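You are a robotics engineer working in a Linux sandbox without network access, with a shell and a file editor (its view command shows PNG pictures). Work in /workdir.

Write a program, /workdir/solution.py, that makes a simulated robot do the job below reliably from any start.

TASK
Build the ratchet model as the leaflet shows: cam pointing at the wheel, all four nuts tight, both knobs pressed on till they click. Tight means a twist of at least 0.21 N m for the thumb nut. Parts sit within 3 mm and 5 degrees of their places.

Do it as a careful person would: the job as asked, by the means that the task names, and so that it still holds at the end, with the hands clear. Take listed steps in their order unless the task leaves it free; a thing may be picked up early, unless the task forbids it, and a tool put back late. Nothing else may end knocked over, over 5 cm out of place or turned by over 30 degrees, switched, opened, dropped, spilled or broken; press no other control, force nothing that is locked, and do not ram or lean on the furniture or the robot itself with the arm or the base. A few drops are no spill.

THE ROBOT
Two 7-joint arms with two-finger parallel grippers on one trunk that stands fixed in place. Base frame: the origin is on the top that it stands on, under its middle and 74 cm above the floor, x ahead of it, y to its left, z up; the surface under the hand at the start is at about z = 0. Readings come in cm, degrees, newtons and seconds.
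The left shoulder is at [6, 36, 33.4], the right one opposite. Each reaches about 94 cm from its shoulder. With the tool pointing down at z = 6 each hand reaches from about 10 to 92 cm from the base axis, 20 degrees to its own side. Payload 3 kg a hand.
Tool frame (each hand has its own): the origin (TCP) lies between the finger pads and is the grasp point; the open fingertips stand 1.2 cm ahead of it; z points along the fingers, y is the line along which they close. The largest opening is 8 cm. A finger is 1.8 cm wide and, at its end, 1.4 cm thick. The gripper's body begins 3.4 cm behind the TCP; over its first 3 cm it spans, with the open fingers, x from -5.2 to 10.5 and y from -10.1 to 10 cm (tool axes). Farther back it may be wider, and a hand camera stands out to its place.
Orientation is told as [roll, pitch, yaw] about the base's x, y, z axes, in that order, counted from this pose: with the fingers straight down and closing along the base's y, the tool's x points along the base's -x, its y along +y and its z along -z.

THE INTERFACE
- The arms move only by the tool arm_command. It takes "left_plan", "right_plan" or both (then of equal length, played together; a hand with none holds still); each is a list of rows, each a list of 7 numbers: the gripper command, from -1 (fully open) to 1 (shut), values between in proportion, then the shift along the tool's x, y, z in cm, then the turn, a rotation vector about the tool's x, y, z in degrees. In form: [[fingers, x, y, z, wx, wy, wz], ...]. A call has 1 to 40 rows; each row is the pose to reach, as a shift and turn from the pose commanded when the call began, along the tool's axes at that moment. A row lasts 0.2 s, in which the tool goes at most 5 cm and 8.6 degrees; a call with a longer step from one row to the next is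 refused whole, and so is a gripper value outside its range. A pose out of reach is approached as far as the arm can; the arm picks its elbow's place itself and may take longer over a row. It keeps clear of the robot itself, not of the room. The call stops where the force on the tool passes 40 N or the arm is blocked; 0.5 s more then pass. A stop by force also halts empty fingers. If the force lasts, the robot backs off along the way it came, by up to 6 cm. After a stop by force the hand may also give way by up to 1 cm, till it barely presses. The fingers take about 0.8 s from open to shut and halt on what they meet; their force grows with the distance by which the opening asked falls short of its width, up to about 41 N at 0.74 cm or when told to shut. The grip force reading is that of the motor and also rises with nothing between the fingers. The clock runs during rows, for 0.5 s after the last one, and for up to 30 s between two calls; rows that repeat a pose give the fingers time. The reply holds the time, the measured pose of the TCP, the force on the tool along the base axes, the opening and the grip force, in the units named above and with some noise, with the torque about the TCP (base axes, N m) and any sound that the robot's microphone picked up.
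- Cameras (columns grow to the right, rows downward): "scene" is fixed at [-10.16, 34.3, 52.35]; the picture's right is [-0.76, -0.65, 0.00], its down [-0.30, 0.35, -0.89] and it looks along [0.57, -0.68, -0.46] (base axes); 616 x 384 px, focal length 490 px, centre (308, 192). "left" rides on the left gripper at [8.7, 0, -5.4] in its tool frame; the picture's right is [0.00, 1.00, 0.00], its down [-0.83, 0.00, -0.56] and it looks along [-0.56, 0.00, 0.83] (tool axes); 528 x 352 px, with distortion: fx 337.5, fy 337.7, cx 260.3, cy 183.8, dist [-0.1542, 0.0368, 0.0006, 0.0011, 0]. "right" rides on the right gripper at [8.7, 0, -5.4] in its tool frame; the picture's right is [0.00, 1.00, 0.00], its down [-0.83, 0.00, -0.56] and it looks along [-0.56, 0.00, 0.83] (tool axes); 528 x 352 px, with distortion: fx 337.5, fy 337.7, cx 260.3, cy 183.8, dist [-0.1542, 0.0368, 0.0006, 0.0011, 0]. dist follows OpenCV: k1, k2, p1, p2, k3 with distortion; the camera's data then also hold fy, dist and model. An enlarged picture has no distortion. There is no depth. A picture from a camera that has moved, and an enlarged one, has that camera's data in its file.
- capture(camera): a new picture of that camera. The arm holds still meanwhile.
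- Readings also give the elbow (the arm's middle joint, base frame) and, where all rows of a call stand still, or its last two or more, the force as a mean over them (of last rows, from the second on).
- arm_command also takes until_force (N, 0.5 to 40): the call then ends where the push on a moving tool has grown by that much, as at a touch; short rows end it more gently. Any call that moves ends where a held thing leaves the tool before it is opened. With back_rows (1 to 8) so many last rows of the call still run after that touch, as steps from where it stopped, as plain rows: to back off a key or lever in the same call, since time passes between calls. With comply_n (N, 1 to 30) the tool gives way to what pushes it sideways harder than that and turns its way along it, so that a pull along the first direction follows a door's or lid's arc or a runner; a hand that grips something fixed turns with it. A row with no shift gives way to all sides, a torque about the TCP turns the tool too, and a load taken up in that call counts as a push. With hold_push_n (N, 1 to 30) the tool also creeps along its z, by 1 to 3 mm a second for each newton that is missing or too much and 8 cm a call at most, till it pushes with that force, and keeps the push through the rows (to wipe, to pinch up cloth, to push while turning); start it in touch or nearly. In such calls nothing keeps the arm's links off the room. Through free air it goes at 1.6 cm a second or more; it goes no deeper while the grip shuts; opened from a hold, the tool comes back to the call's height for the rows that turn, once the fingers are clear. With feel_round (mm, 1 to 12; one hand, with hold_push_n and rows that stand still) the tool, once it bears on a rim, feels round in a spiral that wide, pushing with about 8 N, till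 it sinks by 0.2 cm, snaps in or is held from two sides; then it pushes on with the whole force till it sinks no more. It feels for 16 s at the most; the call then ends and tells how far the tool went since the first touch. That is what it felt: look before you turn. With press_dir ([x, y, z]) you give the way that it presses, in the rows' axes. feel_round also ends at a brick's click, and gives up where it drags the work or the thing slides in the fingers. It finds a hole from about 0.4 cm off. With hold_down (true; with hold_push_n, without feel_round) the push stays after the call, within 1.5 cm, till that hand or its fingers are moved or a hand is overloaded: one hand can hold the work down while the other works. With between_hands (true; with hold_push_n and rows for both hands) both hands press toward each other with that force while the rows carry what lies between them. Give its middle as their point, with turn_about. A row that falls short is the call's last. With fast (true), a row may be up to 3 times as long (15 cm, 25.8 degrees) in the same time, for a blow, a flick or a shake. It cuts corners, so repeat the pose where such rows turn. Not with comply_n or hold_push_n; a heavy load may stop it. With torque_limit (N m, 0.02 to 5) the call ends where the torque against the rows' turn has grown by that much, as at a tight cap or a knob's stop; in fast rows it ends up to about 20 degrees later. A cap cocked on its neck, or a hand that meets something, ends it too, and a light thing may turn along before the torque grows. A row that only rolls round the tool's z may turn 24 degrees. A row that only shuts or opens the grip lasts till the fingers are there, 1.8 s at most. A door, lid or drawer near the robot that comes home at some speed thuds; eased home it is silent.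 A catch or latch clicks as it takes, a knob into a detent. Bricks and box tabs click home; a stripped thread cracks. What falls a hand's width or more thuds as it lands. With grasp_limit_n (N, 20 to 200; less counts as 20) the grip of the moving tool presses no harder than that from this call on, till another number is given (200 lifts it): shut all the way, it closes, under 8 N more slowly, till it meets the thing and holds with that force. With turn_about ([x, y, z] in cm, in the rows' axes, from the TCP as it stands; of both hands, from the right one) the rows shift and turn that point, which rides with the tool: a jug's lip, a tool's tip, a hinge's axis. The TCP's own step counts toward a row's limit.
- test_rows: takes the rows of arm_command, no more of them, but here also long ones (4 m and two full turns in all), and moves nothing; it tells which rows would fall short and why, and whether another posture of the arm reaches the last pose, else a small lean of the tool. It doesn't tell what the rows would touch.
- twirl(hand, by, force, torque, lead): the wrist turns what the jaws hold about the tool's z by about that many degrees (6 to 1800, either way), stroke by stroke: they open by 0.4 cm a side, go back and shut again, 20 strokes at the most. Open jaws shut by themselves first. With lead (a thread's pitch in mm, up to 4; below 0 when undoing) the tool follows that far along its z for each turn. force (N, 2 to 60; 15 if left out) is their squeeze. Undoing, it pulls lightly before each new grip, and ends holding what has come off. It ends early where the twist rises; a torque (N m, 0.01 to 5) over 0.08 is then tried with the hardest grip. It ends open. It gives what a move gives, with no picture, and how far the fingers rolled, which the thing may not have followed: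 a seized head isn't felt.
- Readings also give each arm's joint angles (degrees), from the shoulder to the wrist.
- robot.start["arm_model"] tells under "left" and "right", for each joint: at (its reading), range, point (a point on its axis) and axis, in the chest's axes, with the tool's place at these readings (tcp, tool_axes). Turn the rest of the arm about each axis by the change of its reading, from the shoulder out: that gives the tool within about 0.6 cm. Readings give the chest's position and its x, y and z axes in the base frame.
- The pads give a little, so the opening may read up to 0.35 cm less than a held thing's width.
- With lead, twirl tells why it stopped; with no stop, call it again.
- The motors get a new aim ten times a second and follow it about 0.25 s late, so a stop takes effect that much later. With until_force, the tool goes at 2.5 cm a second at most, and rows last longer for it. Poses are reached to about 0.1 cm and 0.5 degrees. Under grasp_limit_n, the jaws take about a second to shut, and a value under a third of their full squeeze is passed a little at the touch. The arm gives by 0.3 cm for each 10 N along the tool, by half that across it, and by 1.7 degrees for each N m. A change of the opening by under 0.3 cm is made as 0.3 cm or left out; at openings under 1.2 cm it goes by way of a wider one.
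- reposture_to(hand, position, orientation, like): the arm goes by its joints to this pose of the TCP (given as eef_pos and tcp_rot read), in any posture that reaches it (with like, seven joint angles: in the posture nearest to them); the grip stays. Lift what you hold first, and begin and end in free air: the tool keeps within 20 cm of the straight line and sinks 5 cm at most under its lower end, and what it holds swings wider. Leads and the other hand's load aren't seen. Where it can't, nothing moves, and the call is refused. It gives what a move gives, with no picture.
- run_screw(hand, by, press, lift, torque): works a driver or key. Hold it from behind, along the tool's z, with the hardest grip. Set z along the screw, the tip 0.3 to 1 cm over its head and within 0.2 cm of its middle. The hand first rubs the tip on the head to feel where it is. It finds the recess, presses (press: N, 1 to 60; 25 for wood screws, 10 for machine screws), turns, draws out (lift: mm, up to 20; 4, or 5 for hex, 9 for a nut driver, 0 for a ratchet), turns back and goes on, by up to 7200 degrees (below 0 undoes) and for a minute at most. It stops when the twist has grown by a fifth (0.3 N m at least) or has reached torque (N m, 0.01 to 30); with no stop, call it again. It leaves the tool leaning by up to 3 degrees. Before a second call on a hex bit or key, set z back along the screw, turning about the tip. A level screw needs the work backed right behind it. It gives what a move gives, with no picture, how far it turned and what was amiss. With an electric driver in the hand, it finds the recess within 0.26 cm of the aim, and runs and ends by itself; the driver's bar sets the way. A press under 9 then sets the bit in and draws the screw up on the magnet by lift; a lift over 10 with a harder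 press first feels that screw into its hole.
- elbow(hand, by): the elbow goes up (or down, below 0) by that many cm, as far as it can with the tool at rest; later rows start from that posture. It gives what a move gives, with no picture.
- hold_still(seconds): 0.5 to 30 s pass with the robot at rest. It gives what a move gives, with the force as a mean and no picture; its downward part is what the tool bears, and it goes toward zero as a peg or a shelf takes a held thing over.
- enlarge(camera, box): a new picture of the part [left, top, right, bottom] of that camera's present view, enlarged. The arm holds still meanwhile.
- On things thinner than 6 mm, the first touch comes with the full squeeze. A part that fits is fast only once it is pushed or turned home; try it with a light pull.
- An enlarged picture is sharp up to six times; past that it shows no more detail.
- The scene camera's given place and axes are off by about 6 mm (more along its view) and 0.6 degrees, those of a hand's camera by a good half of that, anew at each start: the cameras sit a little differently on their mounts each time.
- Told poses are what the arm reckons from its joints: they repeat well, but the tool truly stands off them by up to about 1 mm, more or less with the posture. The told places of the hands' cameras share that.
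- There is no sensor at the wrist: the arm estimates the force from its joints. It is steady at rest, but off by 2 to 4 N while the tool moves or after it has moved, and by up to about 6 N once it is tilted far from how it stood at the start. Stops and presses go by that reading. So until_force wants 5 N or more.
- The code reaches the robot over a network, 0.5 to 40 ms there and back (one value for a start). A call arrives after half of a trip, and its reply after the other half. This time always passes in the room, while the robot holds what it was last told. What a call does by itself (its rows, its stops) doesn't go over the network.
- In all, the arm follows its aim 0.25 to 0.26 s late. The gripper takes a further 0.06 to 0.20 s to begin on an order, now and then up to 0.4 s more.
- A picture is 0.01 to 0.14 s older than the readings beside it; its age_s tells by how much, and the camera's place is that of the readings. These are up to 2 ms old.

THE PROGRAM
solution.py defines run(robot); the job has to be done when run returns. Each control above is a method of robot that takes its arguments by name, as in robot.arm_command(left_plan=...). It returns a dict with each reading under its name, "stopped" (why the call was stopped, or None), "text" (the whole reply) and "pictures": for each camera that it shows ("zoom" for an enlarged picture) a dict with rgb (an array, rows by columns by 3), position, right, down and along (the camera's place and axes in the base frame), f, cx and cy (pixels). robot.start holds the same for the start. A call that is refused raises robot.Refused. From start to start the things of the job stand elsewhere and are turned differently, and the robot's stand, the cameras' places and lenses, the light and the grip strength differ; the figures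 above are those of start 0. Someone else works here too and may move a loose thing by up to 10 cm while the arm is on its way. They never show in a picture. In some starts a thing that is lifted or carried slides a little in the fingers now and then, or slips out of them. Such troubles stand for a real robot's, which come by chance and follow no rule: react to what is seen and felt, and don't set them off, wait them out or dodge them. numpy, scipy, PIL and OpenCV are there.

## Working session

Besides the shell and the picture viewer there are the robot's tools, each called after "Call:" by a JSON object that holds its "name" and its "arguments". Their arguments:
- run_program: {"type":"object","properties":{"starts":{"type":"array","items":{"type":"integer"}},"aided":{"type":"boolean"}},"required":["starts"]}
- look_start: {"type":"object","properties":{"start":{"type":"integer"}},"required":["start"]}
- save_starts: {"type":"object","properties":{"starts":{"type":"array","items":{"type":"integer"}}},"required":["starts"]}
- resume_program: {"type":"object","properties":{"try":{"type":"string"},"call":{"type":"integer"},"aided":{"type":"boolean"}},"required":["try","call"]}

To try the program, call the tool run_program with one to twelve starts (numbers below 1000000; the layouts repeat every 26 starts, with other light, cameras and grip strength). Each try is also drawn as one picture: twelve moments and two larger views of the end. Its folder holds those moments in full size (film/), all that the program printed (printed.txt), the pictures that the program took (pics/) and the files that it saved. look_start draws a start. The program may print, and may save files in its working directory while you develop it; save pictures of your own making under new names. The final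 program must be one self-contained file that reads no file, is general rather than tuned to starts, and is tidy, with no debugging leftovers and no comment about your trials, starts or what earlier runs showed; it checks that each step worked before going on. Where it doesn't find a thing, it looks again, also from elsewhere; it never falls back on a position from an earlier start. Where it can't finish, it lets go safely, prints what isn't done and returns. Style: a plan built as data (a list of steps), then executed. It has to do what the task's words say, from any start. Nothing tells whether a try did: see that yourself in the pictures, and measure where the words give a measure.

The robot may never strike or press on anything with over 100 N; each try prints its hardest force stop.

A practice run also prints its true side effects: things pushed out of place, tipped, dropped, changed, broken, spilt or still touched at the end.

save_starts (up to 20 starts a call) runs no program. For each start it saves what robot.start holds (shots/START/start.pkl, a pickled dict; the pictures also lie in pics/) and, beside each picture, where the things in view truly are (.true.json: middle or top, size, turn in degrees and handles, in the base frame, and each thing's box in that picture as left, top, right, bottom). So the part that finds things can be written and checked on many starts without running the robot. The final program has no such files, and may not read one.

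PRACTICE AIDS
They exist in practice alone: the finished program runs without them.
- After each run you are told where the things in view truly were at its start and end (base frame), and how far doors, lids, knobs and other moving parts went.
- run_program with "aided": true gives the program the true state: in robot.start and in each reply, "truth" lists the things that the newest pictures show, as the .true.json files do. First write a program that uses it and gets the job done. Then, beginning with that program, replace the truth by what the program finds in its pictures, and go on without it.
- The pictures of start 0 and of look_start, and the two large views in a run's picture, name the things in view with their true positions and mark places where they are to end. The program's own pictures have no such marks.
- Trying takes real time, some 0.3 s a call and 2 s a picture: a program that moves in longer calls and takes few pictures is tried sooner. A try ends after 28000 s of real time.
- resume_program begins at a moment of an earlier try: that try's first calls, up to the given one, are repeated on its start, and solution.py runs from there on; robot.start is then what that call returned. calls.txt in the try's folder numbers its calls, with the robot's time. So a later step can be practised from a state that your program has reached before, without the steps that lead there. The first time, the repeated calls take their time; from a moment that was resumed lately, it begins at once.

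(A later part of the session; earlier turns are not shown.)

Call:
{"name": "run_program", "arguments": {"starts": [92,75,76,77,78,79,80,81,82,83,84,85], "aided": true}}

```text
start 92: the program ran to its end; ended at 1923 s after 1493 calls; force stops 4, the hardest at 40 N; side effects: none; picture: runs/074_start92/film.png
truly, at the start (base frame, cm): ratchet model base middle [32.5, -12.0, 3.7], turned -90.0 degrees; wide bronze bush middle [15.3, 9.9, 0.5], turned 101.0 degrees; toothed ratchet wheel middle [28.1, 11.6, 2.5], turned -106.0 degrees; green model pawl middle [24.8, -35.9, 1.1], turned -141.0 degrees; red model pawl middle [17.4, -25.7, 1.1], turned 135.0 degrees; yellow selector cam middle [12.2, 16.3, 2.9], turned 31.0 degrees; black spring block middle [40.9, -49.9, 1.1], turned 171.0 degrees; cover spacer middle [20.6, -10.0, 1.9], turned -155.0 degrees; cover spacer middle [49.7, -38.1, 1.9], turned -86.0 degrees; cover spacer middle [42.6, -43.8, 1.9], turned 21.0 degrees; cover spacer middle [59.9, -47.3, 1.9], turned -76.0 degrees; clear model cover middle [42.5, 13.0, 1.2], turned -90.0 degrees; thumb nut middle [41.8, -26.9, 0.8], turned -159.0 degrees; thumb nut middle [38.0, -34.4, 0.8], turned -84.0 degrees; thumb nut middle [32.1, -26.7, 0.8], turned -118.0 degrees; thumb nut middle [33.9, -45.4, 0.8], turned 122.0 degrees
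truly, at the end (base frame, cm): ratchet model base middle [32.3, -11.9, 3.7], turned -91.0 degrees; toothed ratchet wheel middle [32.4, -8.1, 5.1], turned -166.0 degrees; green model pawl middle [35.2, -14.6, 2.7], turned -91.0 degrees; red model pawl middle [29.2, -14.4, 2.7], turned -90.0 degrees; yellow selector cam middle [32.2, -14.3, 4.5], turned -91.0 degrees; black spring block middle [37.0, -13.8, 2.7], turned -91.0 degrees; black spring block middle [27.5, -13.6, 2.7], turned 88.0 degrees; cover spacer middle [26.1, -20.7, 3.5], turned 143.0 degrees; cover spacer middle [38.1, -21.1, 3.5], turned -132.0 degrees; cover spacer middle [26.5, -2.8, 3.5], turned 33.0 degrees; cover spacer middle [38.5, -3.1, 3.5], turned -133.0 degrees; clear model cover middle [32.4, -11.9, 6.5], turned -91.0 degrees; thumb nut middle [38.1, -21.1, 6.6], turned 121.0 degrees; thumb nut middle [26.5, -2.8, 6.6], turned 76.0 degrees; thumb nut middle [26.1, -20.8, 6.6], turned 0.0 degrees; thumb nut middle [38.5, -3.1, 6.6], turned 44.0 degrees
112 put the bush on the main post: the bush slipped out of the fingers | 229 put the green pawl on its pin: reposture_to was refused: it found no way there; nothing moved | 374 put the cam between the pawls, pointing at the wheel: the cam stands otherwise than was thought | 1918 DONE | 1922 CHECK ok [0.1 1. ] | 1922 real 1860s

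start 75: the program ran to its end; ended at 1491 s after 1208 calls; force stops 4, the hardest at 40 N; side effects: none; picture: runs/074_start75/film.png
truly, at the start (base frame, cm): ratchet model base middle [32.5, -12.0, 3.7], turned -90.0 degrees; wide bronze bush middle [19.5, -14.5, 0.5], turned 49.0 degrees; toothed ratchet wheel middle [14.4, 9.9, 2.5], turned 3.0 degrees; green model pawl middle [35.3, -28.8, 1.1], turned -149.0 degrees; red model pawl middle [21.7, -39.2, 1.1], turned 26.0 degrees; yellow selector cam middle [22.8, 16.3, 2.9], turned -88.0 degrees; black spring block middle [21.2, -21.9, 1.1], turned -142.0 degrees; black spring block middle [10.7, -15.1, 1.1], turned 26.0 degrees; cover spacer middle [48.7, -35.0, 1.9], turned 120.0 degrees; cover spacer middle [46.2, -17.6, 1.9], turned -14.0 degrees; cover spacer middle [34.0, -38.2, 1.9], turned -27.0 degrees; cover spacer middle [27.3, -49.5, 1.9], turned 136.0 degrees; clear model cover middle [42.1, 13.9, 1.2], turned -100.0 degrees; thumb nut middle [45.6, -27.0, 0.8], turned -112.0 degrees; thumb nut middle [38.5, -37.7, 0.8], turned -85.0 degrees; thumb nut middle [21.7, -28.3, 0.8], turned -23.0 degrees
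truly, at the end (base frame, cm): ratchet model base middle [32.3, -11.7, 3.7], turned -92.0 degrees; toothed ratchet wheel middle [32.5, -7.9, 5.1], turned -76.0 degrees; green model pawl middle [35.2, -14.4, 2.7], turned -92.0 degrees; red model pawl middle [29.3, -14.2, 2.7], turned -93.0 degrees; yellow selector cam middle [32.2, -14.2, 4.5], turned -90.0 degrees; black spring block middle [37.0, -13.6, 2.7], turned -92.0 degrees; black spring block middle [27.5, -13.3, 2.7], turned 88.0 degrees; cover spacer middle [26.7, -2.5, 3.5], turned 32.0 degrees; cover spacer middle [38.0, -20.9, 3.5], turned 135.0 degrees; cover spacer middle [26.0, -20.5, 3.5], turned 18.0 degrees; clear model cover middle [32.2, -11.6, 6.5], turned -92.0 degrees; thumb nut middle [38.0, -20.9, 6.6], turned -19.0 degrees; thumb nut middle [26.0, -20.5, 6.6], turned 161.0 degrees; thumb nut middle [26.7, -2.5, 6.6], turned 51.0 degrees; big purple knob middle [32.5, -7.9, 7.7], turned 163.0 degrees; small yellow knob middle [32.2, -14.7, 7.2], turned 21.0 degrees
1377 put the yellow knob on its shaft: the yellow knob is not between the fingers | 1485 DONE | 1490 CHECK ok [0.14 2.  ] | 1490 real 1373s

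start 76: the program ran to its end; ended at 1630 s after 1282 calls; force stops 2, the hardest at 40 N; side effects: none; picture: runs/074_start76/film.png
truly, at the start (base frame, cm): ratchet model base middle [25.2, -12.9, 3.7], turned 1.0 degrees; wide bronze bush middle [47.0, -27.2, 0.5], turned 96.0 degrees; toothed ratchet wheel middle [14.7, 3.4, 2.5], turned -101.0 degrees; green model pawl middle [28.6, -26.0, 1.1], turned 161.0 degrees; red model pawl middle [64.9, -52.3, 1.1], turned 103.0 degrees; yellow selector cam middle [22.9, 13.0, 2.9], turned 19.0 degrees; black spring block middle [36.7, -27.6, 1.1], turned 63.0 degrees; cover spacer middle [38.6, -59.5, 1.9], turned -102.0 degrees; cover spacer middle [44.8, -42.9, 1.9], turned 151.0 degrees; cover spacer middle [31.7, -49.4, 1.9], turned -153.0 degrees; cover spacer middle [44.2, -46.9, 1.9], turned -146.0 degrees; clear model cover middle [43.3, 8.8, 1.2], turned -174.0 degrees; thumb nut middle [41.3, -33.4, 0.8], turned -90.0 degrees; thumb nut middle [30.3, -44.5, 0.8], turned -134.0 degrees; thumb nut middle [36.8, -46.0, 0.8], turned -104.0 degrees; thumb nut middle [37.6, -54.9, 0.8], turned -83.0 degrees
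truly, at the end (base frame, cm): ratchet model base middle [26.2, -10.4, 3.7], turned -16.0 degrees; wide bronze bush middle [22.6, -9.3, 2.1], turned 79.0 degrees; toothed ratchet wheel middle [22.6, -9.3, 5.1], turned 102.0 degrees; green model pawl middle [29.5, -8.2, 2.7], turned -16.0 degrees; red model pawl middle [27.9, -13.9, 2.7], turned -17.0 degrees; yellow selector cam middle [28.6, -11.0, 4.5], turned -16.0 degrees; black spring block middle [26.6, -15.4, 2.7], turned 164.0 degrees; black spring block middle [29.2, -6.2, 2.7], turned -16.0 degrees; cover spacer middle [19.2, -2.1, 3.5], turned -70.0 degrees; cover spacer middle [36.5, -7.1, 3.5], turned -55.0 degrees; cover spacer middle [15.9, -13.6, 3.5], turned 103.0 degrees; cover spacer middle [33.1, -18.6, 3.5], turned -168.0 degrees; clear model cover middle [26.2, -10.3, 6.5], turned -16.0 degrees; thumb nut middle [36.5, -7.1, 6.6], turned 80.0 degrees; thumb nut middle [33.2, -18.6, 6.6], turned -27.0 degrees; thumb nut middle [15.9, -13.6, 6.6], turned 148.0 degrees
1625 DONE | 1629 CHECK ok [0.12 1.  ] | 1629 real 1540s

start 77: the program ran to its end; ended at 1726 s after 1310 calls; force stops 6, the hardest at 40 N; side effects: none; picture: runs/074_start77/film.png
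truly, at the start (base frame, cm): ratchet model base middle [32.6, -40.4, 3.7], turned -90.0 degrees; wide bronze bush middle [15.4, -14.5, 0.5], turned -166.0 degrees; toothed ratchet wheel middle [23.1, -18.1, 2.5], turned 84.0 degrees; green model pawl middle [11.4, -73.3, 1.1], turned 18.0 degrees; red model pawl middle [10.2, -61.8, 1.1], turned -145.0 degrees; yellow selector cam middle [22.3, -7.8, 2.9], turned -78.0 degrees; black spring block middle [23.6, -63.5, 1.1], turned -165.0 degrees; black spring block middle [20.4, -55.9, 1.1], turned -46.0 degrees; cover spacer middle [46.8, -39.6, 1.9], turned 38.0 degrees; cover spacer middle [42.4, -79.5, 1.9], turned 20.0 degrees; cover spacer middle [17.2, -41.2, 1.9], turned 51.0 degrees; cover spacer middle [35.1, -56.4, 1.9], turned -84.0 degrees; clear model cover middle [39.0, -13.6, 1.2], turned -102.0 degrees; thumb nut middle [28.1, -56.1, 0.8], turned 81.0 degrees; thumb nut middle [32.1, -65.3, 0.8], turned 152.0 degrees; thumb nut middle [47.6, -69.7, 0.8], turned -51.0 degrees
truly, at the end (base frame, cm): ratchet model base middle [36.6, -41.2, 3.7], turned -79.0 degrees; toothed ratchet wheel middle [35.8, -37.4, 5.1], turned 48.0 degrees; green model pawl middle [40.0, -43.1, 2.7], turned -78.0 degrees; red model pawl middle [34.1, -44.3, 2.7], turned -80.0 degrees; yellow selector cam middle [37.0, -43.6, 4.5], turned -78.0 degrees; black spring block middle [32.2, -43.8, 2.7], turned 101.0 degrees; black spring block middle [41.6, -42.0, 2.7], turned -79.0 degrees; cover spacer middle [29.0, -33.5, 3.5], turned -37.0 degrees; cover spacer middle [40.7, -31.2, 3.5], turned -33.0 degrees; cover spacer middle [32.4, -51.2, 3.5], turned 45.0 degrees; cover spacer middle [44.1, -48.8, 3.5], turned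 70.0 degrees; clear model cover middle [36.5, -41.3, 6.5], turned -79.0 degrees; thumb nut middle [32.3, -51.1, 6.6], turned 45.0 degrees; thumb nut middle [29.0, -33.4, 6.6], turned -9.0 degrees; thumb nut middle [40.8, -31.2, 6.6], turned 122.0 degrees; thumb nut middle [44.1, -48.9, 6.6], turned 113.0 degrees
251 put the cam between the pawls, pointing at the wheel: the cam stands otherwise than was thought | 1722 DONE | 1725 CHECK ok [0.14 1.  ] | 1725 real 2200s

start 78: the program ran to its end; ended at 1683 s after 1330 calls; force stops 5, the hardest at 40 N; side effects: none; picture: runs/074_start78/film.png
truly, at the start (base frame, cm): ratchet model base middle [33.4, -42.2, 3.7], turned -89.0 degrees; wide bronze bush middle [19.8, -37.3, 0.5], turned -49.0 degrees; toothed ratchet wheel middle [27.8, -16.1, 2.5], turned 102.0 degrees; green model pawl middle [27.2, -77.3, 1.1], turned 55.0 degrees; red model pawl middle [33.8, -71.2, 1.1], turned -111.0 degrees; black spring block middle [55.3, -72.3, 1.1], turned 177.0 degrees; black spring block middle [47.4, -42.3, 1.1], turned 41.0 degrees; cover spacer middle [22.4, -54.4, 1.9], turned 57.0 degrees; cover spacer middle [63.8, -71.9, 1.9], turned -97.0 degrees; cover spacer middle [11.2, -66.9, 1.9], turned 141.0 degrees; cover spacer middle [22.0, -73.1, 1.9], turned 87.0 degrees; clear model cover middle [42.5, -17.0, 1.2], turned -90.0 degrees; thumb nut middle [29.7, -57.6, 0.8], turned 49.0 degrees; thumb nut middle [42.6, -64.1, 0.8], turned -23.0 degrees; thumb nut middle [33.8, -63.1, 0.8], turned -111.0 degrees; thumb nut middle [43.2, -78.5, 0.8], turned -104.0 degrees
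truly, at the end (base frame, cm): ratchet model base middle [34.6, -41.4, 3.7], turned -94.0 degrees; toothed ratchet wheel middle [34.8, -37.6, 5.1], turned -61.0 degrees; green model pawl middle [37.4, -44.2, 2.7], turned -93.0 degrees; red model pawl middle [31.5, -43.8, 2.7], turned -92.0 degrees; yellow selector cam middle [34.4, -43.9, 4.5], turned -93.0 degrees; black spring block middle [39.3, -43.5, 2.7], turned -94.0 degrees; black spring block middle [29.7, -42.9, 2.7], turned 86.0 degrees; cover spacer middle [40.0, -50.7, 3.5], turned -66.0 degrees; cover spacer middle [41.1, -32.8, 3.5], turned 65.0 degrees; cover spacer middle [28.1, -50.0, 3.5], turned -175.0 degrees; cover spacer middle [29.2, -32.1, 3.5], turned -58.0 degrees; clear model cover middle [34.6, -41.4, 6.5], turned -94.0 degrees; thumb nut middle [40.1, -50.8, 6.6], turned 74.0 degrees; thumb nut middle [29.2, -32.1, 6.6], turned 170.0 degrees; thumb nut middle [28.1, -50.0, 6.6], turned 171.0 degrees; thumb nut middle [41.2, -32.8, 6.6], turned 156.0 degrees
1679 DONE | 1683 CHECK ok [0.1 2. ] | 1683 real 1673s

start 79: the program ran to its end; ended at 1717 s after 1399 calls; force stops 6, the hardest at 40 N; side effects: none; picture: runs/074_start79/film.png
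truly, at the start (base frame, cm): ratchet model base middle [26.9, -39.1, 3.7], turned -13.0 degrees; wide bronze bush middle [17.1, -7.4, 0.5], turned 21.0 degrees; toothed ratchet wheel middle [20.2, -21.3, 2.5], turned -66.0 degrees; green model pawl middle [40.4, -70.6, 1.1], turned -73.0 degrees; red model pawl middle [26.5, -59.3, 1.1], turned 6.0 degrees; yellow selector cam middle [24.7, -5.3, 2.9], turned -147.0 degrees; black spring block middle [11.4, -60.2, 1.1], turned -42.0 degrees; black spring block middle [29.8, -71.7, 1.1], turned 155.0 degrees; cover spacer middle [44.9, -60.1, 1.9], turned -53.0 degrees; cover spacer middle [38.7, -80.4, 1.9], turned -79.0 degrees; cover spacer middle [40.7, -59.5, 1.9], turned -35.0 degrees; cover spacer middle [45.9, -77.0, 1.9], turned 61.0 degrees; clear model cover middle [39.6, -12.6, 1.2], turned -71.0 degrees; thumb nut middle [41.6, -53.2, 0.8], turned -100.0 degrees; thumb nut middle [34.9, -55.8, 0.8], turned 79.0 degrees; thumb nut middle [34.8, -63.5, 0.8], turned -102.0 degrees
truly, at the end (base frame, cm): ratchet model base middle [37.6, -38.1, 3.7], turned -10.0 degrees; toothed ratchet wheel middle [33.8, -37.4, 5.1], turned -42.0 degrees; green model pawl middle [40.7, -35.5, 2.7], turned -12.0 degrees; red model pawl middle [39.7, -41.4, 2.7], turned -11.0 degrees; yellow selector cam middle [40.0, -38.5, 4.5], turned -10.0 degrees; black spring block middle [40.2, -33.6, 2.7], turned -9.0 degrees; black spring block middle [38.6, -43.1, 2.7], turned 170.0 degrees; cover spacer middle [47.5, -33.7, 3.5], turned -34.0 degrees; cover spacer middle [29.8, -30.6, 3.5], turned -147.0 degrees; cover spacer middle [45.4, -45.5, 3.5], turned 174.0 degrees; cover spacer middle [27.7, -42.4, 3.5],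 turned -141.0 degrees; clear model cover middle [37.6, -38.2, 6.5], turned -10.0 degrees; thumb nut middle [47.5, -33.7, 6.6], turned -70.0 degrees; thumb nut middle [45.4, -45.5, 6.6], turned -108.0 degrees; thumb nut middle [27.7, -42.4, 6.6], turned -177.0 degrees; thumb nut middle [29.8, -30.6, 6.6], turned 127.0 degrees
1714 DONE | 1717 CHECK ok [0.13 2.  ] | 1717 real 1492s

start 80: the program ran to its end; ended at 2120 s after 1579 calls; force stops 1, the hardest at 40 N; side effects: none; picture: runs/074_start80/film.png
truly, at the start (base frame, cm): ratchet model base middle [22.5, -36.0, 3.7], turned 83.0 degrees; wide bronze bush middle [27.8, -18.7, 0.5], turned 30.0 degrees; toothed ratchet wheel middle [16.4, -11.6, 2.5], turned 52.0 degrees; green model pawl middle [56.8, -65.0, 1.1], turned 47.0 degrees; red model pawl middle [36.5, -45.9, 1.1], turned -133.0 degrees; yellow selector cam middle [25.9, -6.3, 2.9], turned 65.0 degrees; black spring block middle [44.9, -43.7, 1.1], turned 135.0 degrees; black spring block middle [20.7, -58.0, 1.1], turned 62.0 degrees; cover spacer middle [45.3, -70.4, 1.9], turned 12.0 degrees; cover spacer middle [16.3, -50.3, 1.9], turned -62.0 degrees; cover spacer middle [29.4, -58.3, 1.9], turned -65.0 degrees; cover spacer middle [65.3, -63.2, 1.9], turned 17.0 degrees; clear model cover middle [42.3, -5.2, 1.2], turned -96.0 degrees; thumb nut middle [38.3, -33.2, 0.8], turned 87.0 degrees; thumb nut middle [39.0, -53.5, 0.8], turned -110.0 degrees; thumb nut middle [34.6, -61.7, 0.8], turned -4.0 degrees
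truly, at the end (base frame, cm): ratchet model base middle [33.7, -29.9, 3.7], turned 96.0 degrees; toothed ratchet wheel middle [34.0, -33.6, 5.1], turned 12.0 degrees; green model pawl middle [30.3, -27.6, 2.7], turned 95.0 degrees; red model pawl middle [36.3, -26.9, 2.7], turned 95.0 degrees; yellow selector cam middle [33.4, -27.4, 4.5], turned 97.0 degrees; black spring block middle [38.2, -27.5, 2.7], turned -84.0 degrees; black spring block middle [28.7, -28.6, 2.7], turned 97.0 degrees; cover spacer middle [40.6, -38.1, 3.5], turned -120.0 degrees; cover spacer middle [26.7, -21.6, 3.5], turned 13.0 degrees; cover spacer middle [38.7, -20.3, 3.5], turned -85.0 degrees; cover spacer middle [28.6, -39.5, 3.5], turned -22.0 degrees; clear model cover middle [33.7, -29.9, 6.5], turned 96.0 degrees; thumb nut middle [40.6, -38.2, 6.6], turned 30.0 degrees; thumb nut middle [26.7, -21.6, 6.6], turned 158.0 degrees; thumb nut middle [38.6, -20.3, 6.6], turned 91.0 degrees; thumb nut middle [28.7, -39.5, 6.6], turned 55.0 degrees
307 put the wheel on the bush: the wheel slipped out of the fingers | 421 put the red pawl on its pin: the red pawl slipped out of the fingers | 1100 put the cover on the spacers: the cover slipped out of the fingers | 2116 DONE | 2119 CHECK ok [0.14 1.  ] | 2119 real 2067s

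start 81: the program ran to its end; ended at 1813 s after 1375 calls; force stops 6, the hardest at 40 N; side effects: none; picture: runs/074_start81/film.png
truly, at the start (base frame, cm): ratchet model base middle [20.2, -15.2, 3.7], turned 79.0 degrees; wide bronze bush middle [16.4, 7.9, 0.5], turned -19.0 degrees; toothed ratchet wheel middle [24.5, 4.6, 2.5], turned -82.0 degrees; green model pawl middle [18.3, -44.6, 1.1], turned 122.0 degrees; red model pawl middle [32.4, -59.4, 1.1], turned 23.0 degrees; yellow selector cam middle [26.8, 14.3, 2.9], turned -147.0 degrees; black spring block middle [50.5, -47.8, 1.1], turned 176.0 degrees; cover spacer middle [24.5, -33.4, 1.9], turned 79.0 degrees; cover spacer middle [37.4, -24.4, 1.9], turned 142.0 degrees; cover spacer middle [35.7, -35.2, 1.9], turned -161.0 degrees; cover spacer middle [43.1, -25.5, 1.9], turned 43.0 degrees; clear model cover middle [40.0, -1.6, 1.2], turned -93.0 degrees; thumb nut middle [43.5, -30.5, 0.8], turned -13.0 degrees; thumb nut middle [43.7, -39.3, 0.8], turned -18.0 degrees; thumb nut middle [26.8, -52.1, 0.8], turned -127.0 degrees; thumb nut middle [39.8, -53.1, 0.8], turned -118.0 degrees
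truly, at the end (base frame, cm): ratchet model base middle [21.1, -8.8, 3.7], turned 56.0 degrees; toothed ratchet wheel middle [19.0, -11.9, 5.1], turned -40.0 degrees; green model pawl middle [20.1, -5.0, 2.7], turned 57.0 degrees; red model pawl middle [25.0, -8.3, 2.7], turned 56.0 degrees; yellow selector cam middle [22.5, -6.7, 4.5], turned 56.0 degrees; black spring block middle [26.1, -9.9, 2.7], turned -124.0 degrees; black spring block middle [18.1, -4.6, 2.7], turned 57.0 degrees; cover spacer middle [21.2, -19.6, 3.5], turned -28.0 degrees; cover spacer middle [21.1, 2.1, 3.5], turned -14.0 degrees; cover spacer middle [11.2, -13.0, 3.5], turned 178.0 degrees; cover spacer middle [31.1, -4.6, 3.5], turned 114.0 degrees; clear model cover middle [21.2, -8.9, 6.5], turned 56.0 degrees; thumb nut middle [21.1, 2.1, 6.6], turned 111.0 degrees; thumb nut middle [31.1, -4.6, 6.6], turned 35.0 degrees; thumb nut middle [21.1, -19.6, 6.6], turned -86.0 degrees; thumb nut middle [11.1, -12.9, 6.6], turned 117.0 degrees
710 put the spacer on stud 3: reposture_to was refused: it found no way there; nothing moved | 723 put the spacer on stud 3: reposture_to was refused: it found no way there; nothing moved | 736 put the spacer on stud 3: reposture_to was refused: it found no way there; nothing moved | 1808 DONE | 1812 CHECK ok [0.14 1.  ] | 1812 real 1706s

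start 82: the program ran to its end; ended at 1568 s after 1273 calls; force stops 2, the hardest at 40 N; side effects: none; picture: runs/074_start82/film.png
truly, at the start (base frame, cm): ratchet model base middle [32.5, -52.0, 3.7], turned -90.0 degrees; wide bronze bush middle [20.2, -50.5, 0.5], turned -37.0 degrees; toothed ratchet wheel middle [26.4, -29.3, 2.5], turned -162.0 degrees; green model pawl middle [14.0, -56.1, 1.1], turned -18.0 degrees; red model pawl middle [17.2, -67.0, 1.1], turned -139.0 degrees; black spring block middle [30.6, -78.5, 1.1], turned 15.0 degrees; black spring block middle [16.1, -74.2, 1.1], turned -32.0 degrees; cover spacer middle [36.7, -65.3, 1.9], turned -30.0 degrees; cover spacer middle [17.3, -80.8, 1.9], turned -102.0 degrees; cover spacer middle [46.3, -65.7, 1.9], turned -147.0 degrees; cover spacer middle [25.3, -69.6, 1.9], turned -145.0 degrees; clear model cover middle [42.0, -23.5, 1.2], turned -89.0 degrees; thumb nut middle [39.6, -70.8, 0.8], turned -134.0 degrees; thumb nut middle [52.4, -76.5, 0.8], turned -79.0 degrees; thumb nut middle [46.6, -70.8, 0.8], turned 132.0 degrees; thumb nut middle [38.3, -76.7, 0.8], turned -8.0 degrees
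truly, at the end (base frame, cm): ratchet model base middle [34.1, -51.5, 3.7], turned -99.0 degrees; toothed ratchet wheel middle [34.8, -47.7, 5.1], turned -26.0 degrees; green model pawl middle [36.7, -54.5, 2.7], turned -99.0 degrees; red model pawl middle [30.8, -53.5, 2.7], turned -99.0 degrees; yellow selector cam middle [33.8, -53.9, 4.5], turned -99.0 degrees; black spring block middle [38.6, -54.0, 2.7], turned -99.0 degrees; black spring block middle [29.1, -52.4, 2.7], turned 81.0 degrees; cover spacer middle [38.6, -61.3, 3.5], turned -11.0 degrees; cover spacer middle [41.5, -43.6, 3.5], turned 66.0 degrees; cover spacer middle [29.7, -41.7, 3.5], turned -49.0 degrees; cover spacer middle [26.8, -59.4, 3.5], turned 172.0 degrees; clear model cover middle [34.1, -51.4, 6.5], turned -99.0 degrees; thumb nut middle [38.6, -61.3, 6.6], turned -135.0 degrees; thumb nut middle [41.5, -43.5, 6.6], turned -134.0 degrees; thumb nut middle [29.7, -41.6, 6.6], turned 8.0 degrees; thumb nut middle [26.8, -59.4, 6.6], turned -76.0 degrees
454 put the spacer on stud 1: the spacer slipped out of the fingers | 1564 DONE | 1567 CHECK ok [0.12 0.  ] | 1567 real 1476s

start 83: the program ran to its end; ended at 1798 s after 1321 calls; force stops 2, the hardest at 40 N; side effects: none; picture: runs/074_start83/film.png
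truly, at the start (base frame, cm): ratchet model base middle [19.7, -15.9, 3.7], turned -173.0 degrees; wide bronze bush middle [8.7, 0.5, 0.5], turned 148.0 degrees; toothed ratchet wheel middle [19.4, 1.4, 2.5], turned 130.0 degrees; green model pawl middle [42.5, -15.9, 1.1], turned 175.0 degrees; red model pawl middle [28.1, -43.1, 1.1], turned 41.0 degrees; yellow selector cam middle [29.6, 4.9, 2.9], turned -69.0 degrees; black spring block middle [47.2, -30.1, 1.1], turned -46.0 degrees; black spring block middle [51.5, -45.1, 1.1], turned 101.0 degrees; cover spacer middle [19.5, -27.4, 1.9], turned -64.0 degrees; cover spacer middle [39.6, -46.7, 1.9], turned 59.0 degrees; cover spacer middle [37.2, -9.5, 1.9], turned -109.0 degrees; cover spacer middle [34.4, -35.6, 1.9], turned -15.0 degrees; clear model cover middle [42.7, 14.7, 1.2], turned -89.0 degrees; thumb nut middle [31.3, -30.8, 0.8], turned 89.0 degrees; thumb nut middle [41.2, -33.1, 0.8], turned 139.0 degrees; thumb nut middle [22.9, -32.8, 0.8], turned -138.0 degrees
truly, at the end (base frame, cm): ratchet model base middle [28.0, -9.1, 3.7], turned -168.0 degrees; toothed ratchet wheel middle [31.7, -8.3, 5.1], turned 38.0 degrees; green model pawl middle [26.1, -12.6, 2.7], turned -168.0 degrees; red model pawl middle [24.8, -6.8, 2.7], turned -168.0 degrees; yellow selector cam middle [25.6, -9.6, 4.5], turned -168.0 degrees; black spring block middle [27.3, -14.2, 2.7], turned -167.0 degrees; black spring block middle [25.2, -4.8, 2.7], turned 12.0 degrees; cover spacer middle [20.5, -16.8, 3.5], turned 141.0 degrees; cover spacer middle [38.0, -13.1, 3.5], turned -56.0 degrees; cover spacer middle [17.9, -5.1, 3.5], turned 97.0 degrees; cover spacer middle [35.5, -1.4, 3.5], turned -147.0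 degrees; clear model cover middle [28.1, -9.2, 6.5], turned -168.0 degrees; thumb nut middle [17.9, -5.2, 6.6], turned 162.0 degrees; thumb nut middle [35.5, -1.4, 6.6], turned -37.0 degrees; thumb nut middle [20.4, -16.9, 6.6], turned -13.0 degrees; thumb nut middle [38.0, -13.1, 6.6], turned -24.0 degrees
1793 DONE | 1797 CHECK ok [0.14 1.  ] | 1797 real 1606s

start 84: the program ran to its end; ended at 1730 s after 1340 calls; force stops 4, the hardest at 40 N; side effects: none; picture: runs/074_start84/film.png
truly, at the start (base frame, cm): ratchet model base middle [30.6, -32.1, 3.7], turned -89.0 degrees; wide bronze bush middle [13.6, -18.0, 0.5], turned 12.0 degrees; toothed ratchet wheel middle [26.0, -2.5, 2.5], turned -85.0 degrees; green model pawl middle [21.7, -48.4, 1.1], turned -63.0 degrees; red model pawl middle [18.5, -71.2, 1.1], turned 82.0 degrees; yellow selector cam middle [15.4, 3.0, 2.9], turned 174.0 degrees; black spring block middle [12.5, -25.6, 1.1], turned -33.0 degrees; black spring block middle [44.8, -54.1, 1.1], turned -91.0 degrees; cover spacer middle [49.3, -40.1, 1.9], turned -38.0 degrees; cover spacer middle [37.0, -52.3, 1.9], turned 155.0 degrees; cover spacer middle [46.5, -48.6, 1.9], turned -125.0 degrees; cover spacer middle [14.9, -50.2, 1.9], turned -30.0 degrees; clear model cover middle [41.5, -5.8, 1.2], turned -93.0 degrees; thumb nut middle [28.6, -46.3, 0.8], turned -105.0 degrees; thumb nut middle [35.8, -47.6, 0.8], turned -137.0 degrees; thumb nut middle [38.9, -60.6, 0.8], turned 134.0 degrees
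truly, at the end (base frame, cm): ratchet model base middle [35.7, -30.1, 3.7], turned -92.0 degrees; toothed ratchet wheel middle [35.8, -26.3, 5.1], turned 142.0 degrees; green model pawl middle [38.6, -32.8, 2.7], turned -91.0 degrees; red model pawl middle [32.6, -32.6, 2.7], turned -92.0 degrees; yellow selector cam middle [35.6, -32.5, 4.5], turned -90.0 degrees; black spring block middle [30.9, -31.7, 2.7], turned 88.0 degrees; black spring block middle [40.4, -32.0, 2.7], turned -92.0 degrees; cover spacer middle [41.4, -39.2, 3.5], turned 94.0 degrees; cover spacer middle [30.0, -20.9, 3.5], turned 120.0 degrees; cover spacer middle [42.0, -21.3, 3.5], turned 77.0 degrees; cover spacer middle [29.4, -38.9, 3.5], turned 25.0 degrees; clear model cover middle [35.7, -29.9, 6.5], turned -92.0 degrees; thumb nut middle [29.4, -38.9, 6.6], turned -148.0 degrees; thumb nut middle [41.4, -39.3, 6.6], turned -110.0 degrees; thumb nut middle [30.0, -20.9, 6.6], turned -44.0 degrees; thumb nut middle [42.0, -21.3, 6.6], turned -145.0 degrees
166 put the wheel on the bush: the wheel is not between the fingers | 1726 DONE | 1729 CHECK ok [0.2 2. ] | 1729 real 1565s

start 85: the program ran to its end; ended at 1505 s after 1213 calls; force stops 2, the hardest at 40 N; side effects: none; picture: runs/074_start85/film.png
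truly, at the start (base frame, cm): ratchet model base middle [30.5, -10.0, 3.7], turned -91.0 degrees; wide bronze bush middle [20.0, -26.0, 0.5], turned 1.0 degrees; toothed ratchet wheel middle [18.9, 9.6, 2.5], turned -116.0 degrees; green model pawl middle [32.1, -34.5, 1.1], turned -17.0 degrees; red model pawl middle [49.4, -37.2, 1.1], turned -95.0 degrees; yellow selector cam middle [27.6, 26.4, 2.9], turned -44.0 degrees; black spring block middle [17.6, -3.6, 1.1], turned -136.0 degrees; black spring block middle [11.6, -15.3, 1.1], turned 71.0 degrees; cover spacer middle [39.8, -40.1, 1.9], turned -46.0 degrees; cover spacer middle [42.2, -20.1, 1.9], turned -131.0 degrees; cover spacer middle [43.3, -9.1, 1.9], turned -157.0 degrees; cover spacer middle [26.8, -25.6, 1.9], turned -16.0 degrees; clear model cover middle [43.0, 14.5, 1.2], turned -94.0 degrees; thumb nut middle [43.9, -30.0, 0.8], turned -27.0 degrees; thumb nut middle [24.8, -34.6, 0.8], turned -146.0 degrees; thumb nut middle [36.3, -27.6, 0.8], turned 66.0 degrees
truly, at the end (base frame, cm): ratchet model base middle [30.4, -10.0, 3.7], turned -92.0 degrees; toothed ratchet wheel middle [30.6, -6.2, 5.1], turned 127.0 degrees; green model pawl middle [33.3, -12.7, 2.7], turned -92.0 degrees; red model pawl middle [27.3, -12.5, 2.7], turned -92.0 degrees; yellow selector cam middle [30.3, -12.5, 4.5], turned -92.0 degrees; black spring block middle [35.1, -12.0, 2.7], turned -92.0 degrees; black spring block middle [25.6, -11.7, 2.7], turned 87.0 degrees; cover spacer middle [36.8, -1.3, 3.5], turned -63.0 degrees; cover spacer middle [36.0, -19.2, 3.5], turned -33.0 degrees; cover spacer middle [24.9, -0.8, 3.5], turned 29.0 degrees; cover spacer middle [24.1, -18.7, 3.5], turned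 54.0 degrees; clear model cover middle [30.3, -10.0, 6.5], turned -92.0 degrees; thumb nut middle [24.8, -0.8, 6.6], turned -96.0 degrees; thumb nut middle [24.1, -18.8, 6.6], turned -117.0 degrees; thumb nut middle [36.0, -19.3, 6.6], turned 23.0 degrees; thumb nut middle [36.8, -1.3, 6.6], turned -63.0 degrees
787 put the thumb nut on stud 2: reposture_to was refused: it found no way there; nothing moved | 797 put the thumb nut on stud 2: reposture_to was refused: it found no way there; nothing moved | 1500 DONE | 1504 CHECK ok [0.15 1.  ] | 1504 real 1373s
```

```bash
cd /workdir; grep -H -E "STRAY|LEG|SHORT|blocked" runs/074_*/dbg.txt | cut -c10-220 | head -20; echo; grep -h "STOP" runs/074_*/dbg.txt | cut -c14-75 | sort | uniq -c; grep -h -B3 "no way there" runs/074_start8[15]/dbg.txt runs/074_start92/dbg.txt | grep -v "no way" | awk 'NR%4==3' | cut -c1-170; grep -h -A3 "^.\{4\}    *187 \|slipped" runs/074_start92/dbg.txt | head -8 | cut -c1-150
```

```text
start79/dbg.txt: 220    STRAY right [  93.  -43.  -39. -121. -102.  168.  -60.] at [  56.  -28.  -19. -113. -114.  190.  -30.]
start79/dbg.txt: 220    STRAY right [  93.  -43.  -39. -121. -102.  168.  -60.] at [  56.  -28.  -19. -113. -114.  190.  -30.]
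start81/dbg.txt: 190    STOP stopped in row 2 (right hand): the arm was blocked (arm near the robot's body); the commanded pose is now the 
start81/dbg.txt: 190    STOP stopped in row 2 (right hand): the arm was blocked (arm near the robot's body); the commanded pose is now the 

      8 stopped (right hand): the held thing left the tool; the comman
      2 stopped in row 1 (right hand): the force on the tool passed it
      2 stopped in row 10 (left hand): the force on the tool passed it
      4 stopped in row 10 (right hand): the force on the tool passed i
      2 stopped in row 10 (right hand): the held thing left the tool; 
      8 stopped in row 11 (right hand): the force on the tool passed i
      4 stopped in row 12 (right hand): the force on the tool passed i
      2 stopped in row 13 (right hand): the force on the tool passed i
      2 stopped in row 14 (right hand): the force on the tool passed i
      2 stopped in row 2 (right hand): the arm was blocked (arm near t
      6 stopped in row 2 (right hand): the force on the tool passed it
     10 stopped in row 3 (right hand): it sank and bears again, or is 
     12 stopped in row 3 (right hand): the force on the tool passed it
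      2 stopped in row 3 (right hand): the held thing left the tool; t
      6 stopped in row 4 (right hand): the force on the tool passed it
     10 stopped in row 5 (right hand): the force on the tool passed it
      4 stopped in row 6 (right hand): the force on the tool passed it
      8 stopped in row 7 (right hand): the force on the tool passed it
      6 stopped in row 8 (right hand): the force on the tool passed it
      2 stopped in row 9 (left hand): the force on the tool passed its
     10 stopped in row 9 (right hand): the force on the tool passed it
 710    REF [-69.  40.  -1. -88.   1. 128.  82.] -> [-76.  43.   2. -85.  -1. 127.  78.] [ 24.5 -33.4  13.7] guard 37.5>38.0 w 7.99
 729    134 findbase base [21.15 -8.82  0.07 57.85] d [ 0.02  0.02 -0.01  0.04] 0.97/0.34 T [21.2, -8.8, 3.7] 58.0 t0
 785    REF [-56.  28.   7. -80.   0. 103.  62.] -> [-73.  46.  -2. -80.   2. 127.  90.] [ 24.9 -34.6  12. ] guard 38.7>38.6 w 7.99
 796    REF [-68.  37.  -3. -82.   5. 101. -11.] -> [-73.  46.  -2. -80.   2. 127.  15.] [ 24.9 -34.6  12. ] guard 38.4>38.6 w 7.99
 228    REF [-63.  40.  -9. -91.  -5. 134.  56.] -> [-74.  48.  -2. -79. -13. 131.  28.] [ 23.1 -37.3  12.6] guard 36.9>38.0 w 8.01
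 112 put the bush on the main post: the bush slipped out of the fingers
 130    64 inspect bush [18.16  8.38  0.05 -1.96] d [-0.05  0.06 -1.95 -1.96] 0.87/1.00 T [18.1, 8.4, 0.5] 88.0 t0
 130   take bush right lean 0 lift [ 0.   0.  10.5] cost 11/31 
 137    65 hover bush [18.14  8.35 -0.   -6.06] d [-0.01 -0.03 -0.   -4.09] 0.95/1.00 T [18.1, 8.4, 0.5] 88.0 t0
--
 993    187 grasp cover [ 42.68  12.99   0.04 -89.73] d [-0.02 -0.03  0.05  0.16] 0.77/0.40 T [42.5, 13.0, 1.2] -90.0 t0
 996    width 0.99 22.7
1001    188 hold cover [ 32.52 -12.05  10.59 -90.04] d [0.   0.   0.01 0.14] 0.87/0.41 T [32.3, -12.0, 11.7] -90.0 t0
```

```bash
cd /workdir; cat src/2_parts.py src/5_views.py
```

```text
# ---------------------------------------------------------------- the drawings of the parts

@dataclass(frozen=True, eq=False)
class Prism:
    """An upright convex prism.  With low == high it is a flat figure, such as the rim of a bore."""
    outline: np.ndarray
    low: float
    high: float
    radius: float = 0.0    # of a cylinder
    chamfer: float = 0.0   # round a cylinder's top
    shade: tuple = (0, 0, 0)    # how its red, green and blue differ from what is round it, if that is known
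    drawn: bool = True     # whether its edges are looked for in pictures
    own: bool = True       # whether it has the part's own colour
    clear: bool = False

    def corners(self, levels=None):
        return np.array([(*xy, z) for z in levels or (self.low, self.high) for xy in self.outline])

    @cached_property
    def faces(self):
        """The outward normals of the faces and their distances from the origin."""
        sides = np.roll(self.outline, -1, axis=0) - self.outline
        normals = np.c_[sides[:, 1], -sides[:, 0], 0 * sides[:, 0]] / length(sides)[:, None]
        limits = (normals[:, :2] * self.outline).sum(1)
        return np.vstack([normals, (0, 0, 1), (0, 0, -1)]), np.r_[limits, self.high, -self.low]


def disc(radius, low, high, x=0.0, y=0.0, **looks):
    angles = np.linspace(0, 2 * np.pi, 20, endpoint=False)
    return Prism(np.c_[x + radius * np.cos(angles), y + radius * np.sin(angles)], low, high, radius, **looks)


def brick(half_x, half_y, low, high, x=0.0, y=0.0, **looks):
    return Prism(np.array([(1, 1), (-1, 1), (-1, -1), (1, -1)]) * (half_x, half_y) + (x, y), low, high, **looks)


def plate(corners, low, high, **looks):
    return Prism(cv2.convexHull(np.float32(corners))[:, 0].astype(float), low, high, **looks)


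DARKER, YELLOWER, GOLDEN = (-0.58, -0.58, -0.58), (0, 2.2, -2.0), (1.2, 0.6, -1.8)


def bore(radius, height, x=0.0, y=0.0):
    return disc(radius, height, height, x, y, shade=DARKER, own=False)


@dataclass(frozen=True, eq=False)
class Kind:
    """A kind of part, drawn upright with the origin under its main axis."""
    name: str
    colour: str
    prisms: tuple
    width: float = 0.0      # between the fingers
    tips: float = 0.0       # height of the fingertips over the part's underside
    closing: tuple = ()     # yaws of the tool over the part, best first; none for a round part
    penalty: float = 0.6    # for each step down that list
    count: int = 1
    spine: tuple = (0,)     # places along its x axis at which it can be pinched
    level: float = 0.0      # height at which the part shows best from above
    sign: tuple = ()        # a colour and the points that have it: tells the part from itself turned round
    falls: tuple = ()       # its sides that may be up after a fall
    reversible: bool = False    # whether it is the same upside down

    @cached_property
    def height(self):
        return max(prism.high for prism in self.prisms)

    @cached_property
    def middle(self):
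        corners = np.vstack([prism.outline for prism in self.prisms if prism.own])
        return np.r_[(corners.min(0) + corners.max(0)) / 2, self.level]

    @cached_property
    def reach(self):
        """How far from its axis it has its own colour."""
        return max(length(prism.outline).max() for prism in self.prisms if prism.own)

    @cached_property
    def extent(self):
        return max(length(prism.outline).max() for prism in self.prisms)

    @cached_property
    def corners(self):
        return np.vstack([prism.corners() for prism in self.prisms])

    @cached_property
    def centre(self):
        return np.r_[self.middle[:2], self.height / 2]

    @cached_property
    def rests(self):
        """The ways in which it can lie, upright first, each as a pose with its centre at the origin."""
        angles = [(np.degrees(np.arctan2(np.hypot(x, y), z)), np.degrees(np.arctan2(y, x))) for x, y, z in ((0, 0, 1), *self.falls)]
        return [pose(axes=turn("y", -tilt) @ turn("z", -yaw)) @ pose(-self.centre) for tilt, yaw in angles]


FACE = 1.6
SIDE, UNDERSIDE = (1, 0, 0), (0, 0, -1)
MAIN_POST, CAM_PIN = (-3.8, 0.0), (3.0, 0.0)
PAWL_PINS = [(4.8, 3.0), (4.8, -3.0)]
BLOCK_PINS = [(x, y) for y in (5.2, -5.2) for x in (1.0, 2.6)]
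STUDS = [(9.0, 6.0), (9.0, -6.0), (-9.0, -6.0), (-9.0, 6.0)]


def pawl(name, colour, side):
    lever = [(-0.6, 0.8), (-0.6, -0.8), (-5.0, 0.57), (-5.0, -0.57), (-5.38, 0.15 * side)]
    return Kind(name, colour, (disc(0.98, 0, 2.18), plate(lever, 0, 2.18), bore(0.44, 2.13), bore(0.44, 0)),
                width=2.0, tips=0.7, closing=(0, 180), penalty=35, level=1.2, spine=(0, -2.2, -4.2),
                falls=((0.08, 1, 0), (0.08, -1, 0), UNDERSIDE))


def post(radius, height, place):
    return disc(radius, FACE, FACE + height, *place, drawn=False, own=False)


BASE = Kind("base", "cream", (
    brick(10.5, 7.5, 0, FACE, drawn=False, own=False), brick(10.1, 7.1, FACE, FACE, shade=YELLOWER),
    post(0.6, 2.8, MAIN_POST), post(0.4, 1.5, CAM_PIN), *(post(0.4, 1.9, pin) for pin in PAWL_PINS),
    *(post(0.3, 1.5, pin) for pin in BLOCK_PINS), *(post(0.4, 5.7, stud) for stud in STUDS)),
    closing=(0,), level=FACE, sign=("green", [(x, y, FACE) for x in np.arange(6.2, 9.6, 0.1) for y in (2.7, 3, 3.3)]))
BUSH = Kind("bush", "bronze", (disc(1.3, 0.05, 0.95), bore(0.63, 0.88), bore(0.63, 0)),
            width=2.6, tips=0.2, level=0.7, falls=(SIDE,), reversible=True)
WHEEL = Kind("wheel", "steel", (
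    disc(4.08, 0, 1.2), disc(1.3, 1.2, 2.5), disc(0.8, 2.5, 5.0, chamfer=0.15), disc(3.47, 1.2, 1.2, own=False)),
    width=1.6, tips=3.0, level=1.2)
GREEN_PAWL, RED_PAWL = pawl("green pawl", "green", 1), pawl("red pawl", "red", -1)
CAM = Kind("cam", "yellow", (
    disc(1.29, 0, 2.14), plate([(-0.4, 1.24), (-0.4, -1.24), (-2.33, 0.27), (-2.33, -0.27)], 0, 2.14),
    disc(0.6, 2.14, 5.78, chamfer=0.14, own=False), bore(0.44, 0)),
    width=1.2, tips=3.2, closing=tuple(sorted(range(-165, 181, 15), key=abs)), level=1.2, falls=((0.45, 0.89, 0), (0.45, -0.89, 0)))
BLOCK = Kind("spring block", "black", (
    brick(1.48, 0.68, 0, 2.18), brick(0.45, 0.38, 0.65, 1.55, y=-1.07, drawn=False, own=False),
    *(bore(0.37, z, x) for x in (0.8, -0.8) for z in (0, 2.18))), width=3.0, tips=1.45, closing=(90, 270), count=2, level=1.2,
    spine=(0, 1, -1), sign=("bronze", [(x, y, 1.5) for x in (-0.2, 0, 0.2) for y in (-1.25, -1.35)]),
    falls=(SIDE, (0, 1, 0), (0, -1, 0)), reversible=True)
SPACER = Kind("spacer", "steel", (disc(0.88, 0, 3.76, chamfer=0.02), bore(0.44, 3.69), bore(0.44, 0)),
              width=1.8, tips=2.0, count=4, level=3.8, falls=(SIDE,), reversible=True)
COVER = Kind("cover", "purple", (
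    brick(10.3, 7.3, 0, 0.3, drawn=False, own=False, clear=True), brick(0.5, 2.5, 0.3, 2.3),
    *(disc(radius, 0.3, 0.3, *place, own=False) for radius, place in
      [(1.06, MAIN_POST), (0.86, CAM_PIN)] + [(0.62, stud) for stud in STUDS])),
    width=1.0, tips=0.7, closing=(90, 270), level=1.3)
NUT = Kind("thumb nut", "bronze", (disc(1.39, 0.54, 1.46), disc(0.8, 0, 0.54), bore(0.44, 1.45), bore(0.44, 0)),
           width=2.8, tips=0.35, count=4, level=1.0, falls=(SIDE, UNDERSIDE))
YELLOW_KNOB = Kind("yellow knob", "yellow", (disc(1.27, 0.04, 2.08, chamfer=0.07, shade=GOLDEN), bore(0.63, 0)),
                   width=2.6, tips=0.6, level=1.1, falls=(SIDE, UNDERSIDE))
PURPLE_KNOB = Kind("purple knob", "purple", (disc(1.97, 0.08, 3.16, chamfer=0.07), bore(0.83, 0)),
                   width=4.0, tips=1.2, level=1.6, falls=(SIDE, UNDERSIDE))
KINDS = (BASE, GREEN_PAWL, RED_PAWL, CAM, YELLOW_KNOB, PURPLE_KNOB, COVER, BUSH, NUT, WHEEL, BLOCK, SPACER)


@dataclass(eq=False)
class Thing:
    kind: Kind
    frame: np.ndarray
    support: float = 0.0       # how well it matched when it was found
    seat: np.ndarray = None    # once built in: its pose on the base
    proud: float = 0.0         # how far over its seat it was felt to stop
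    clicked: bool = False      # whether it was heard to snap on

    @property
    def centre(self):
        return carry(self.frame, self.kind.centre)

    @property
    def toppled(self):
        return tilt_of(self.frame) > 6

    def clearance(self, points):
        """How far each of some points is from it, counted up to 1 cm.  What lies under a standing part counts as in it."""
        local, floor = carry(inverse(self.frame), points), -1 if self.toppled else -np.inf
        near = (length(local[..., :2]) < self.kind.extent + 1) & (local[..., 2] > floor) & (local[..., 2] < self.kind.height + 1)
        gaps, faces = np.ones(near.shape), slice(None if self.toppled else -1)
        for normals, limits in (prism.faces for prism in self.kind.prisms if prism.high > prism.low and near.any()):
            gaps[near] = np.minimum(gaps[near], (local[near] @ normals[faces].T - limits[faces]).max(1))
        return gaps


# ---------------------------------------------------------------- the hand cameras

LENS = pose((8.66, 0, -5.35), np.array([[0, 1, 0], [-0.8268, 0, -0.5625], [-0.5625, 0, 0.8268]]).T)

TINTS = {    # hue (degrees) and saturation of the parts' colours, with the table taken as grey
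    "cream": (-15, 55, 0.075, 0.26), "bronze": (-3, 38, 0.24, 0.85), "yellow": (10, 48, 0.85, 9),
    "green": (60, 140, 0.2, 9), "red": (-42, -8, 0.55, 9), "purple": (-105, -46, 0.22, 9)}


class View:
    """An undistorted picture and the place it was taken from."""

    def __init__(self, picture, camera):
        arm = camera.arm
        self.camera, self.tool, self.opening = camera, arm.tool, arm.width
        self.joints, self.other_joints = arm.joints, arm.other.joints
        self.rgb = np.asarray(picture["rgb"])
        self.size = np.array(self.rgb.shape[1::-1])
        self.focal, self.middle = picture["f"], np.array([picture["cx"], picture["cy"]]) - 0.5

    @property
    def frame(self):
        return self.tool @ LENS @ screw(self.camera.mount)

    def project(self, points, frame=None):
        local = carry(inverse(self.frame if frame is None else frame), points)
        return local[..., :2] / np.maximum(local[..., 2:], 0.1) * self.focal + self.middle

    def on_level(self, pixels, height):
        frame, pixels = self.frame, np.asarray(pixels, float)
        rays = np.concatenate([(pixels - self.middle) / self.focal, np.ones_like(pixels[..., :1])], -1) @ frame[:3, :3].T
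        return frame[:3, 3] + rays * (height - frame[2, 3]) / rays[..., 2:]

    def aimed_at(self):
        """Where the camera's axis meets the table."""
        return self.on_level(self.middle, 0)

    def holds(self, pixels, border=0):
        return ((pixels >= border) & (pixels <= self.size - 1 - border)).all(-1)

    @property
    @lru_cache(6)
    def smooth(self):
        return cv2.GaussianBlur(self.rgb.astype(np.float32), (0, 0), 1.0)

    @property
    @lru_cache(6)
    def tones(self):
        """Brightness and two colour differences, all as logarithms."""
        return np.log(self.smooth + 4) @ np.float32([[0.333, 0.707, -0.408], [0.333, 0, 0.816], [0.333, -0.707, -0.408]])

    def evidence(self, colour):
        """How much each pixel speaks for a part of that colour."""
        if colour in ("steel", "black"):
            return self.tones[..., 0] * (1 if colour == "steel" else -1)
        warm, green = np.moveaxis(self.tones[..., 1:] - self.camera.tint, -1, 0)
        hue, saturation = np.degrees(np.arctan2(green, warm)), np.hypot(warm, green)
        first, last, least, most = TINTS[colour]
        return np.float32((hue > first) & (hue < last) & (saturation > least) & (saturation < most))

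    def coloured(self, colour):
        """1 where a pixel can belong to a part of that colour, however the part lies."""
        dark = self.tones[..., 0] < np.median(self.tones[..., 0]) - 0.5
        dull = length(self.tones[..., 1:] - self.camera.tint) < 0.28
        return np.float32({"black": dark & dull, "steel": ~dark & dull}[colour]) if colour not in TINTS else self.evidence(colour)

    @property
    @lru_cache(6)
    def unblocked(self):
        """1 where the robot itself is not in the picture."""
        mask, frame, arm = np.ones(self.size[::-1], np.float32), self.frame, self.camera.arm
        for prism in hand_prisms(self.opening)[:6]:
            fill(mask, self.project(carry(self.tool, prism.corners() * (1.1, 1, 1))), 0)
        centres = np.vstack([MAST[:, :3], arm.other.chain.balls(self.other_joints),
                             arm.chain.balls(self.joints)[BALL_LINK < 5]])
        radii = np.r_[MAST[:, 3], BALLS[:, 3], BALLS[BALL_LINK < 5, 3]]
        rim = disc(1, 0, 0).corners([0])
        for centre, radius in zip(centres, radii):
            if carry(inverse(frame), centre)[2] > radius:
                facing = Rotation.align_vectors([centre - frame[:3, 3]], [(0, 0, 1)])[0].as_matrix()
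                fill(mask, self.project(carry(pose(centre, facing), rim * radius)), 0)
        return mask


def stitched(views):
    """One view made of several that have just been taken from one place."""
    focal = views[0].focal
    low = np.min([-view.middle / view.focal for view in views], 0)
    high = np.max([(view.size - 1 - view.middle) / view.focal for view in views], 0)
    middle, size = -low * focal, np.int32((high - low) * focal)
    rgb = np.tile(np.uint8(np.median(views[0].rgb, (0, 1))), (*size[::-1], 1))
    for view in views:
        scale = focal / view.focal
        shift = np.c_[scale * np.eye(2), middle - scale * view.middle]
        rgb = cv2.warpAffine(view.rgb, shift, size.tolist(), rgb, borderMode=cv2.BORDER_TRANSPARENT)
    return View({"rgb": rgb, "f": focal, "cx": middle[0] + 0.5, "cy": middle[1] + 0.5}, views[0].camera)


def flatten(views, image_of, points):
    """What the views show at a grid of points: the values, and where there are any."""
    total, count = 0, 0
    for view in views:
        across, down = np.float32(np.moveaxis(view.project(points), -1, 0))
        seen = cv2.remap(view.unblocked, across, down, cv2.INTER_NEAREST)
        values = cv2.remap(image_of(view), across, down, cv2.INTER_LINEAR, borderMode=cv2.BORDER_REPLICATE)
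        total, count = total + (values.T * seen.T).T, count + seen
    return (total.T / np.maximum(count, 1).T).T, count > 0


def grid(corner, cell, cells, level):
    x, y = np.meshgrid(*(start + cell * np.arange(count) for start, count in zip(corner, cells)), indexing="ij")
    return np.stack([x, y, np.full_like(x, level)], -1)


class Camera:
    """The camera on one hand, with the error of its mounting as far as it has been measured."""

    def __init__(self, arm):
        self.arm, self.mount, self.calibrated, self.tint = arm, np.zeros(6), False, None
        self.data = arm.robot.start["pictures"][arm.side]
        self.size = np.array(self.data["rgb"].shape[1::-1])

    def cut(self, box):
        reply = self.arm.robot.enlarge(camera=self.arm.side, box=[int(edge) for edge in box])
        return View(reply["pictures"]["zoom"], self)

    def wide(self):
        return self.cut([0, 0, *self.size])

    def quarters(self):
        half = self.size * 0.52
        return [self.cut(np.r_[corner, corner + half]) for corner in itertools.product(*zip((0, 0), self.size - half))]

    def close(self, point, radius):
        """An enlargement that shows a ball of that radius round a point."""
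        local = carry(inverse(self.arm.tool @ LENS @ screw(self.mount)), point)
        ray, depth = local[:2] / max(local[2], 1), max(local[2], 1)
        k1, k2 = self.data.get("dist", [0, 0])[:2]
        spread = min(ray @ ray, 1)
        middle = (self.data["cx"], self.data["cy"]) + self.data["f"] * ray * (1 + k1 * spread + k2 * spread ** 2)
        half = self.size * np.clip(self.data["f"] * radius / depth / self.size[1], 1 / 12, 1 / 2)
        middle = np.clip(middle, half, self.size - half)
        return self.cut(np.r_[middle - half, middle + half])

    def aim(self, eye, target):
        """Take the camera to a place from which it looks at a point."""
        along = np.subtract(target, eye) / length(np.subtract(target, eye))
        level = Rotation.align_vectors([along], [(0, 0, -1)])[0].as_matrix() @ FINGERS_DOWN
        self.arm.go([pose(eye, level @ turn("z", roll)) @ inverse(LENS) for roll in range(0, 360, 15)])
```

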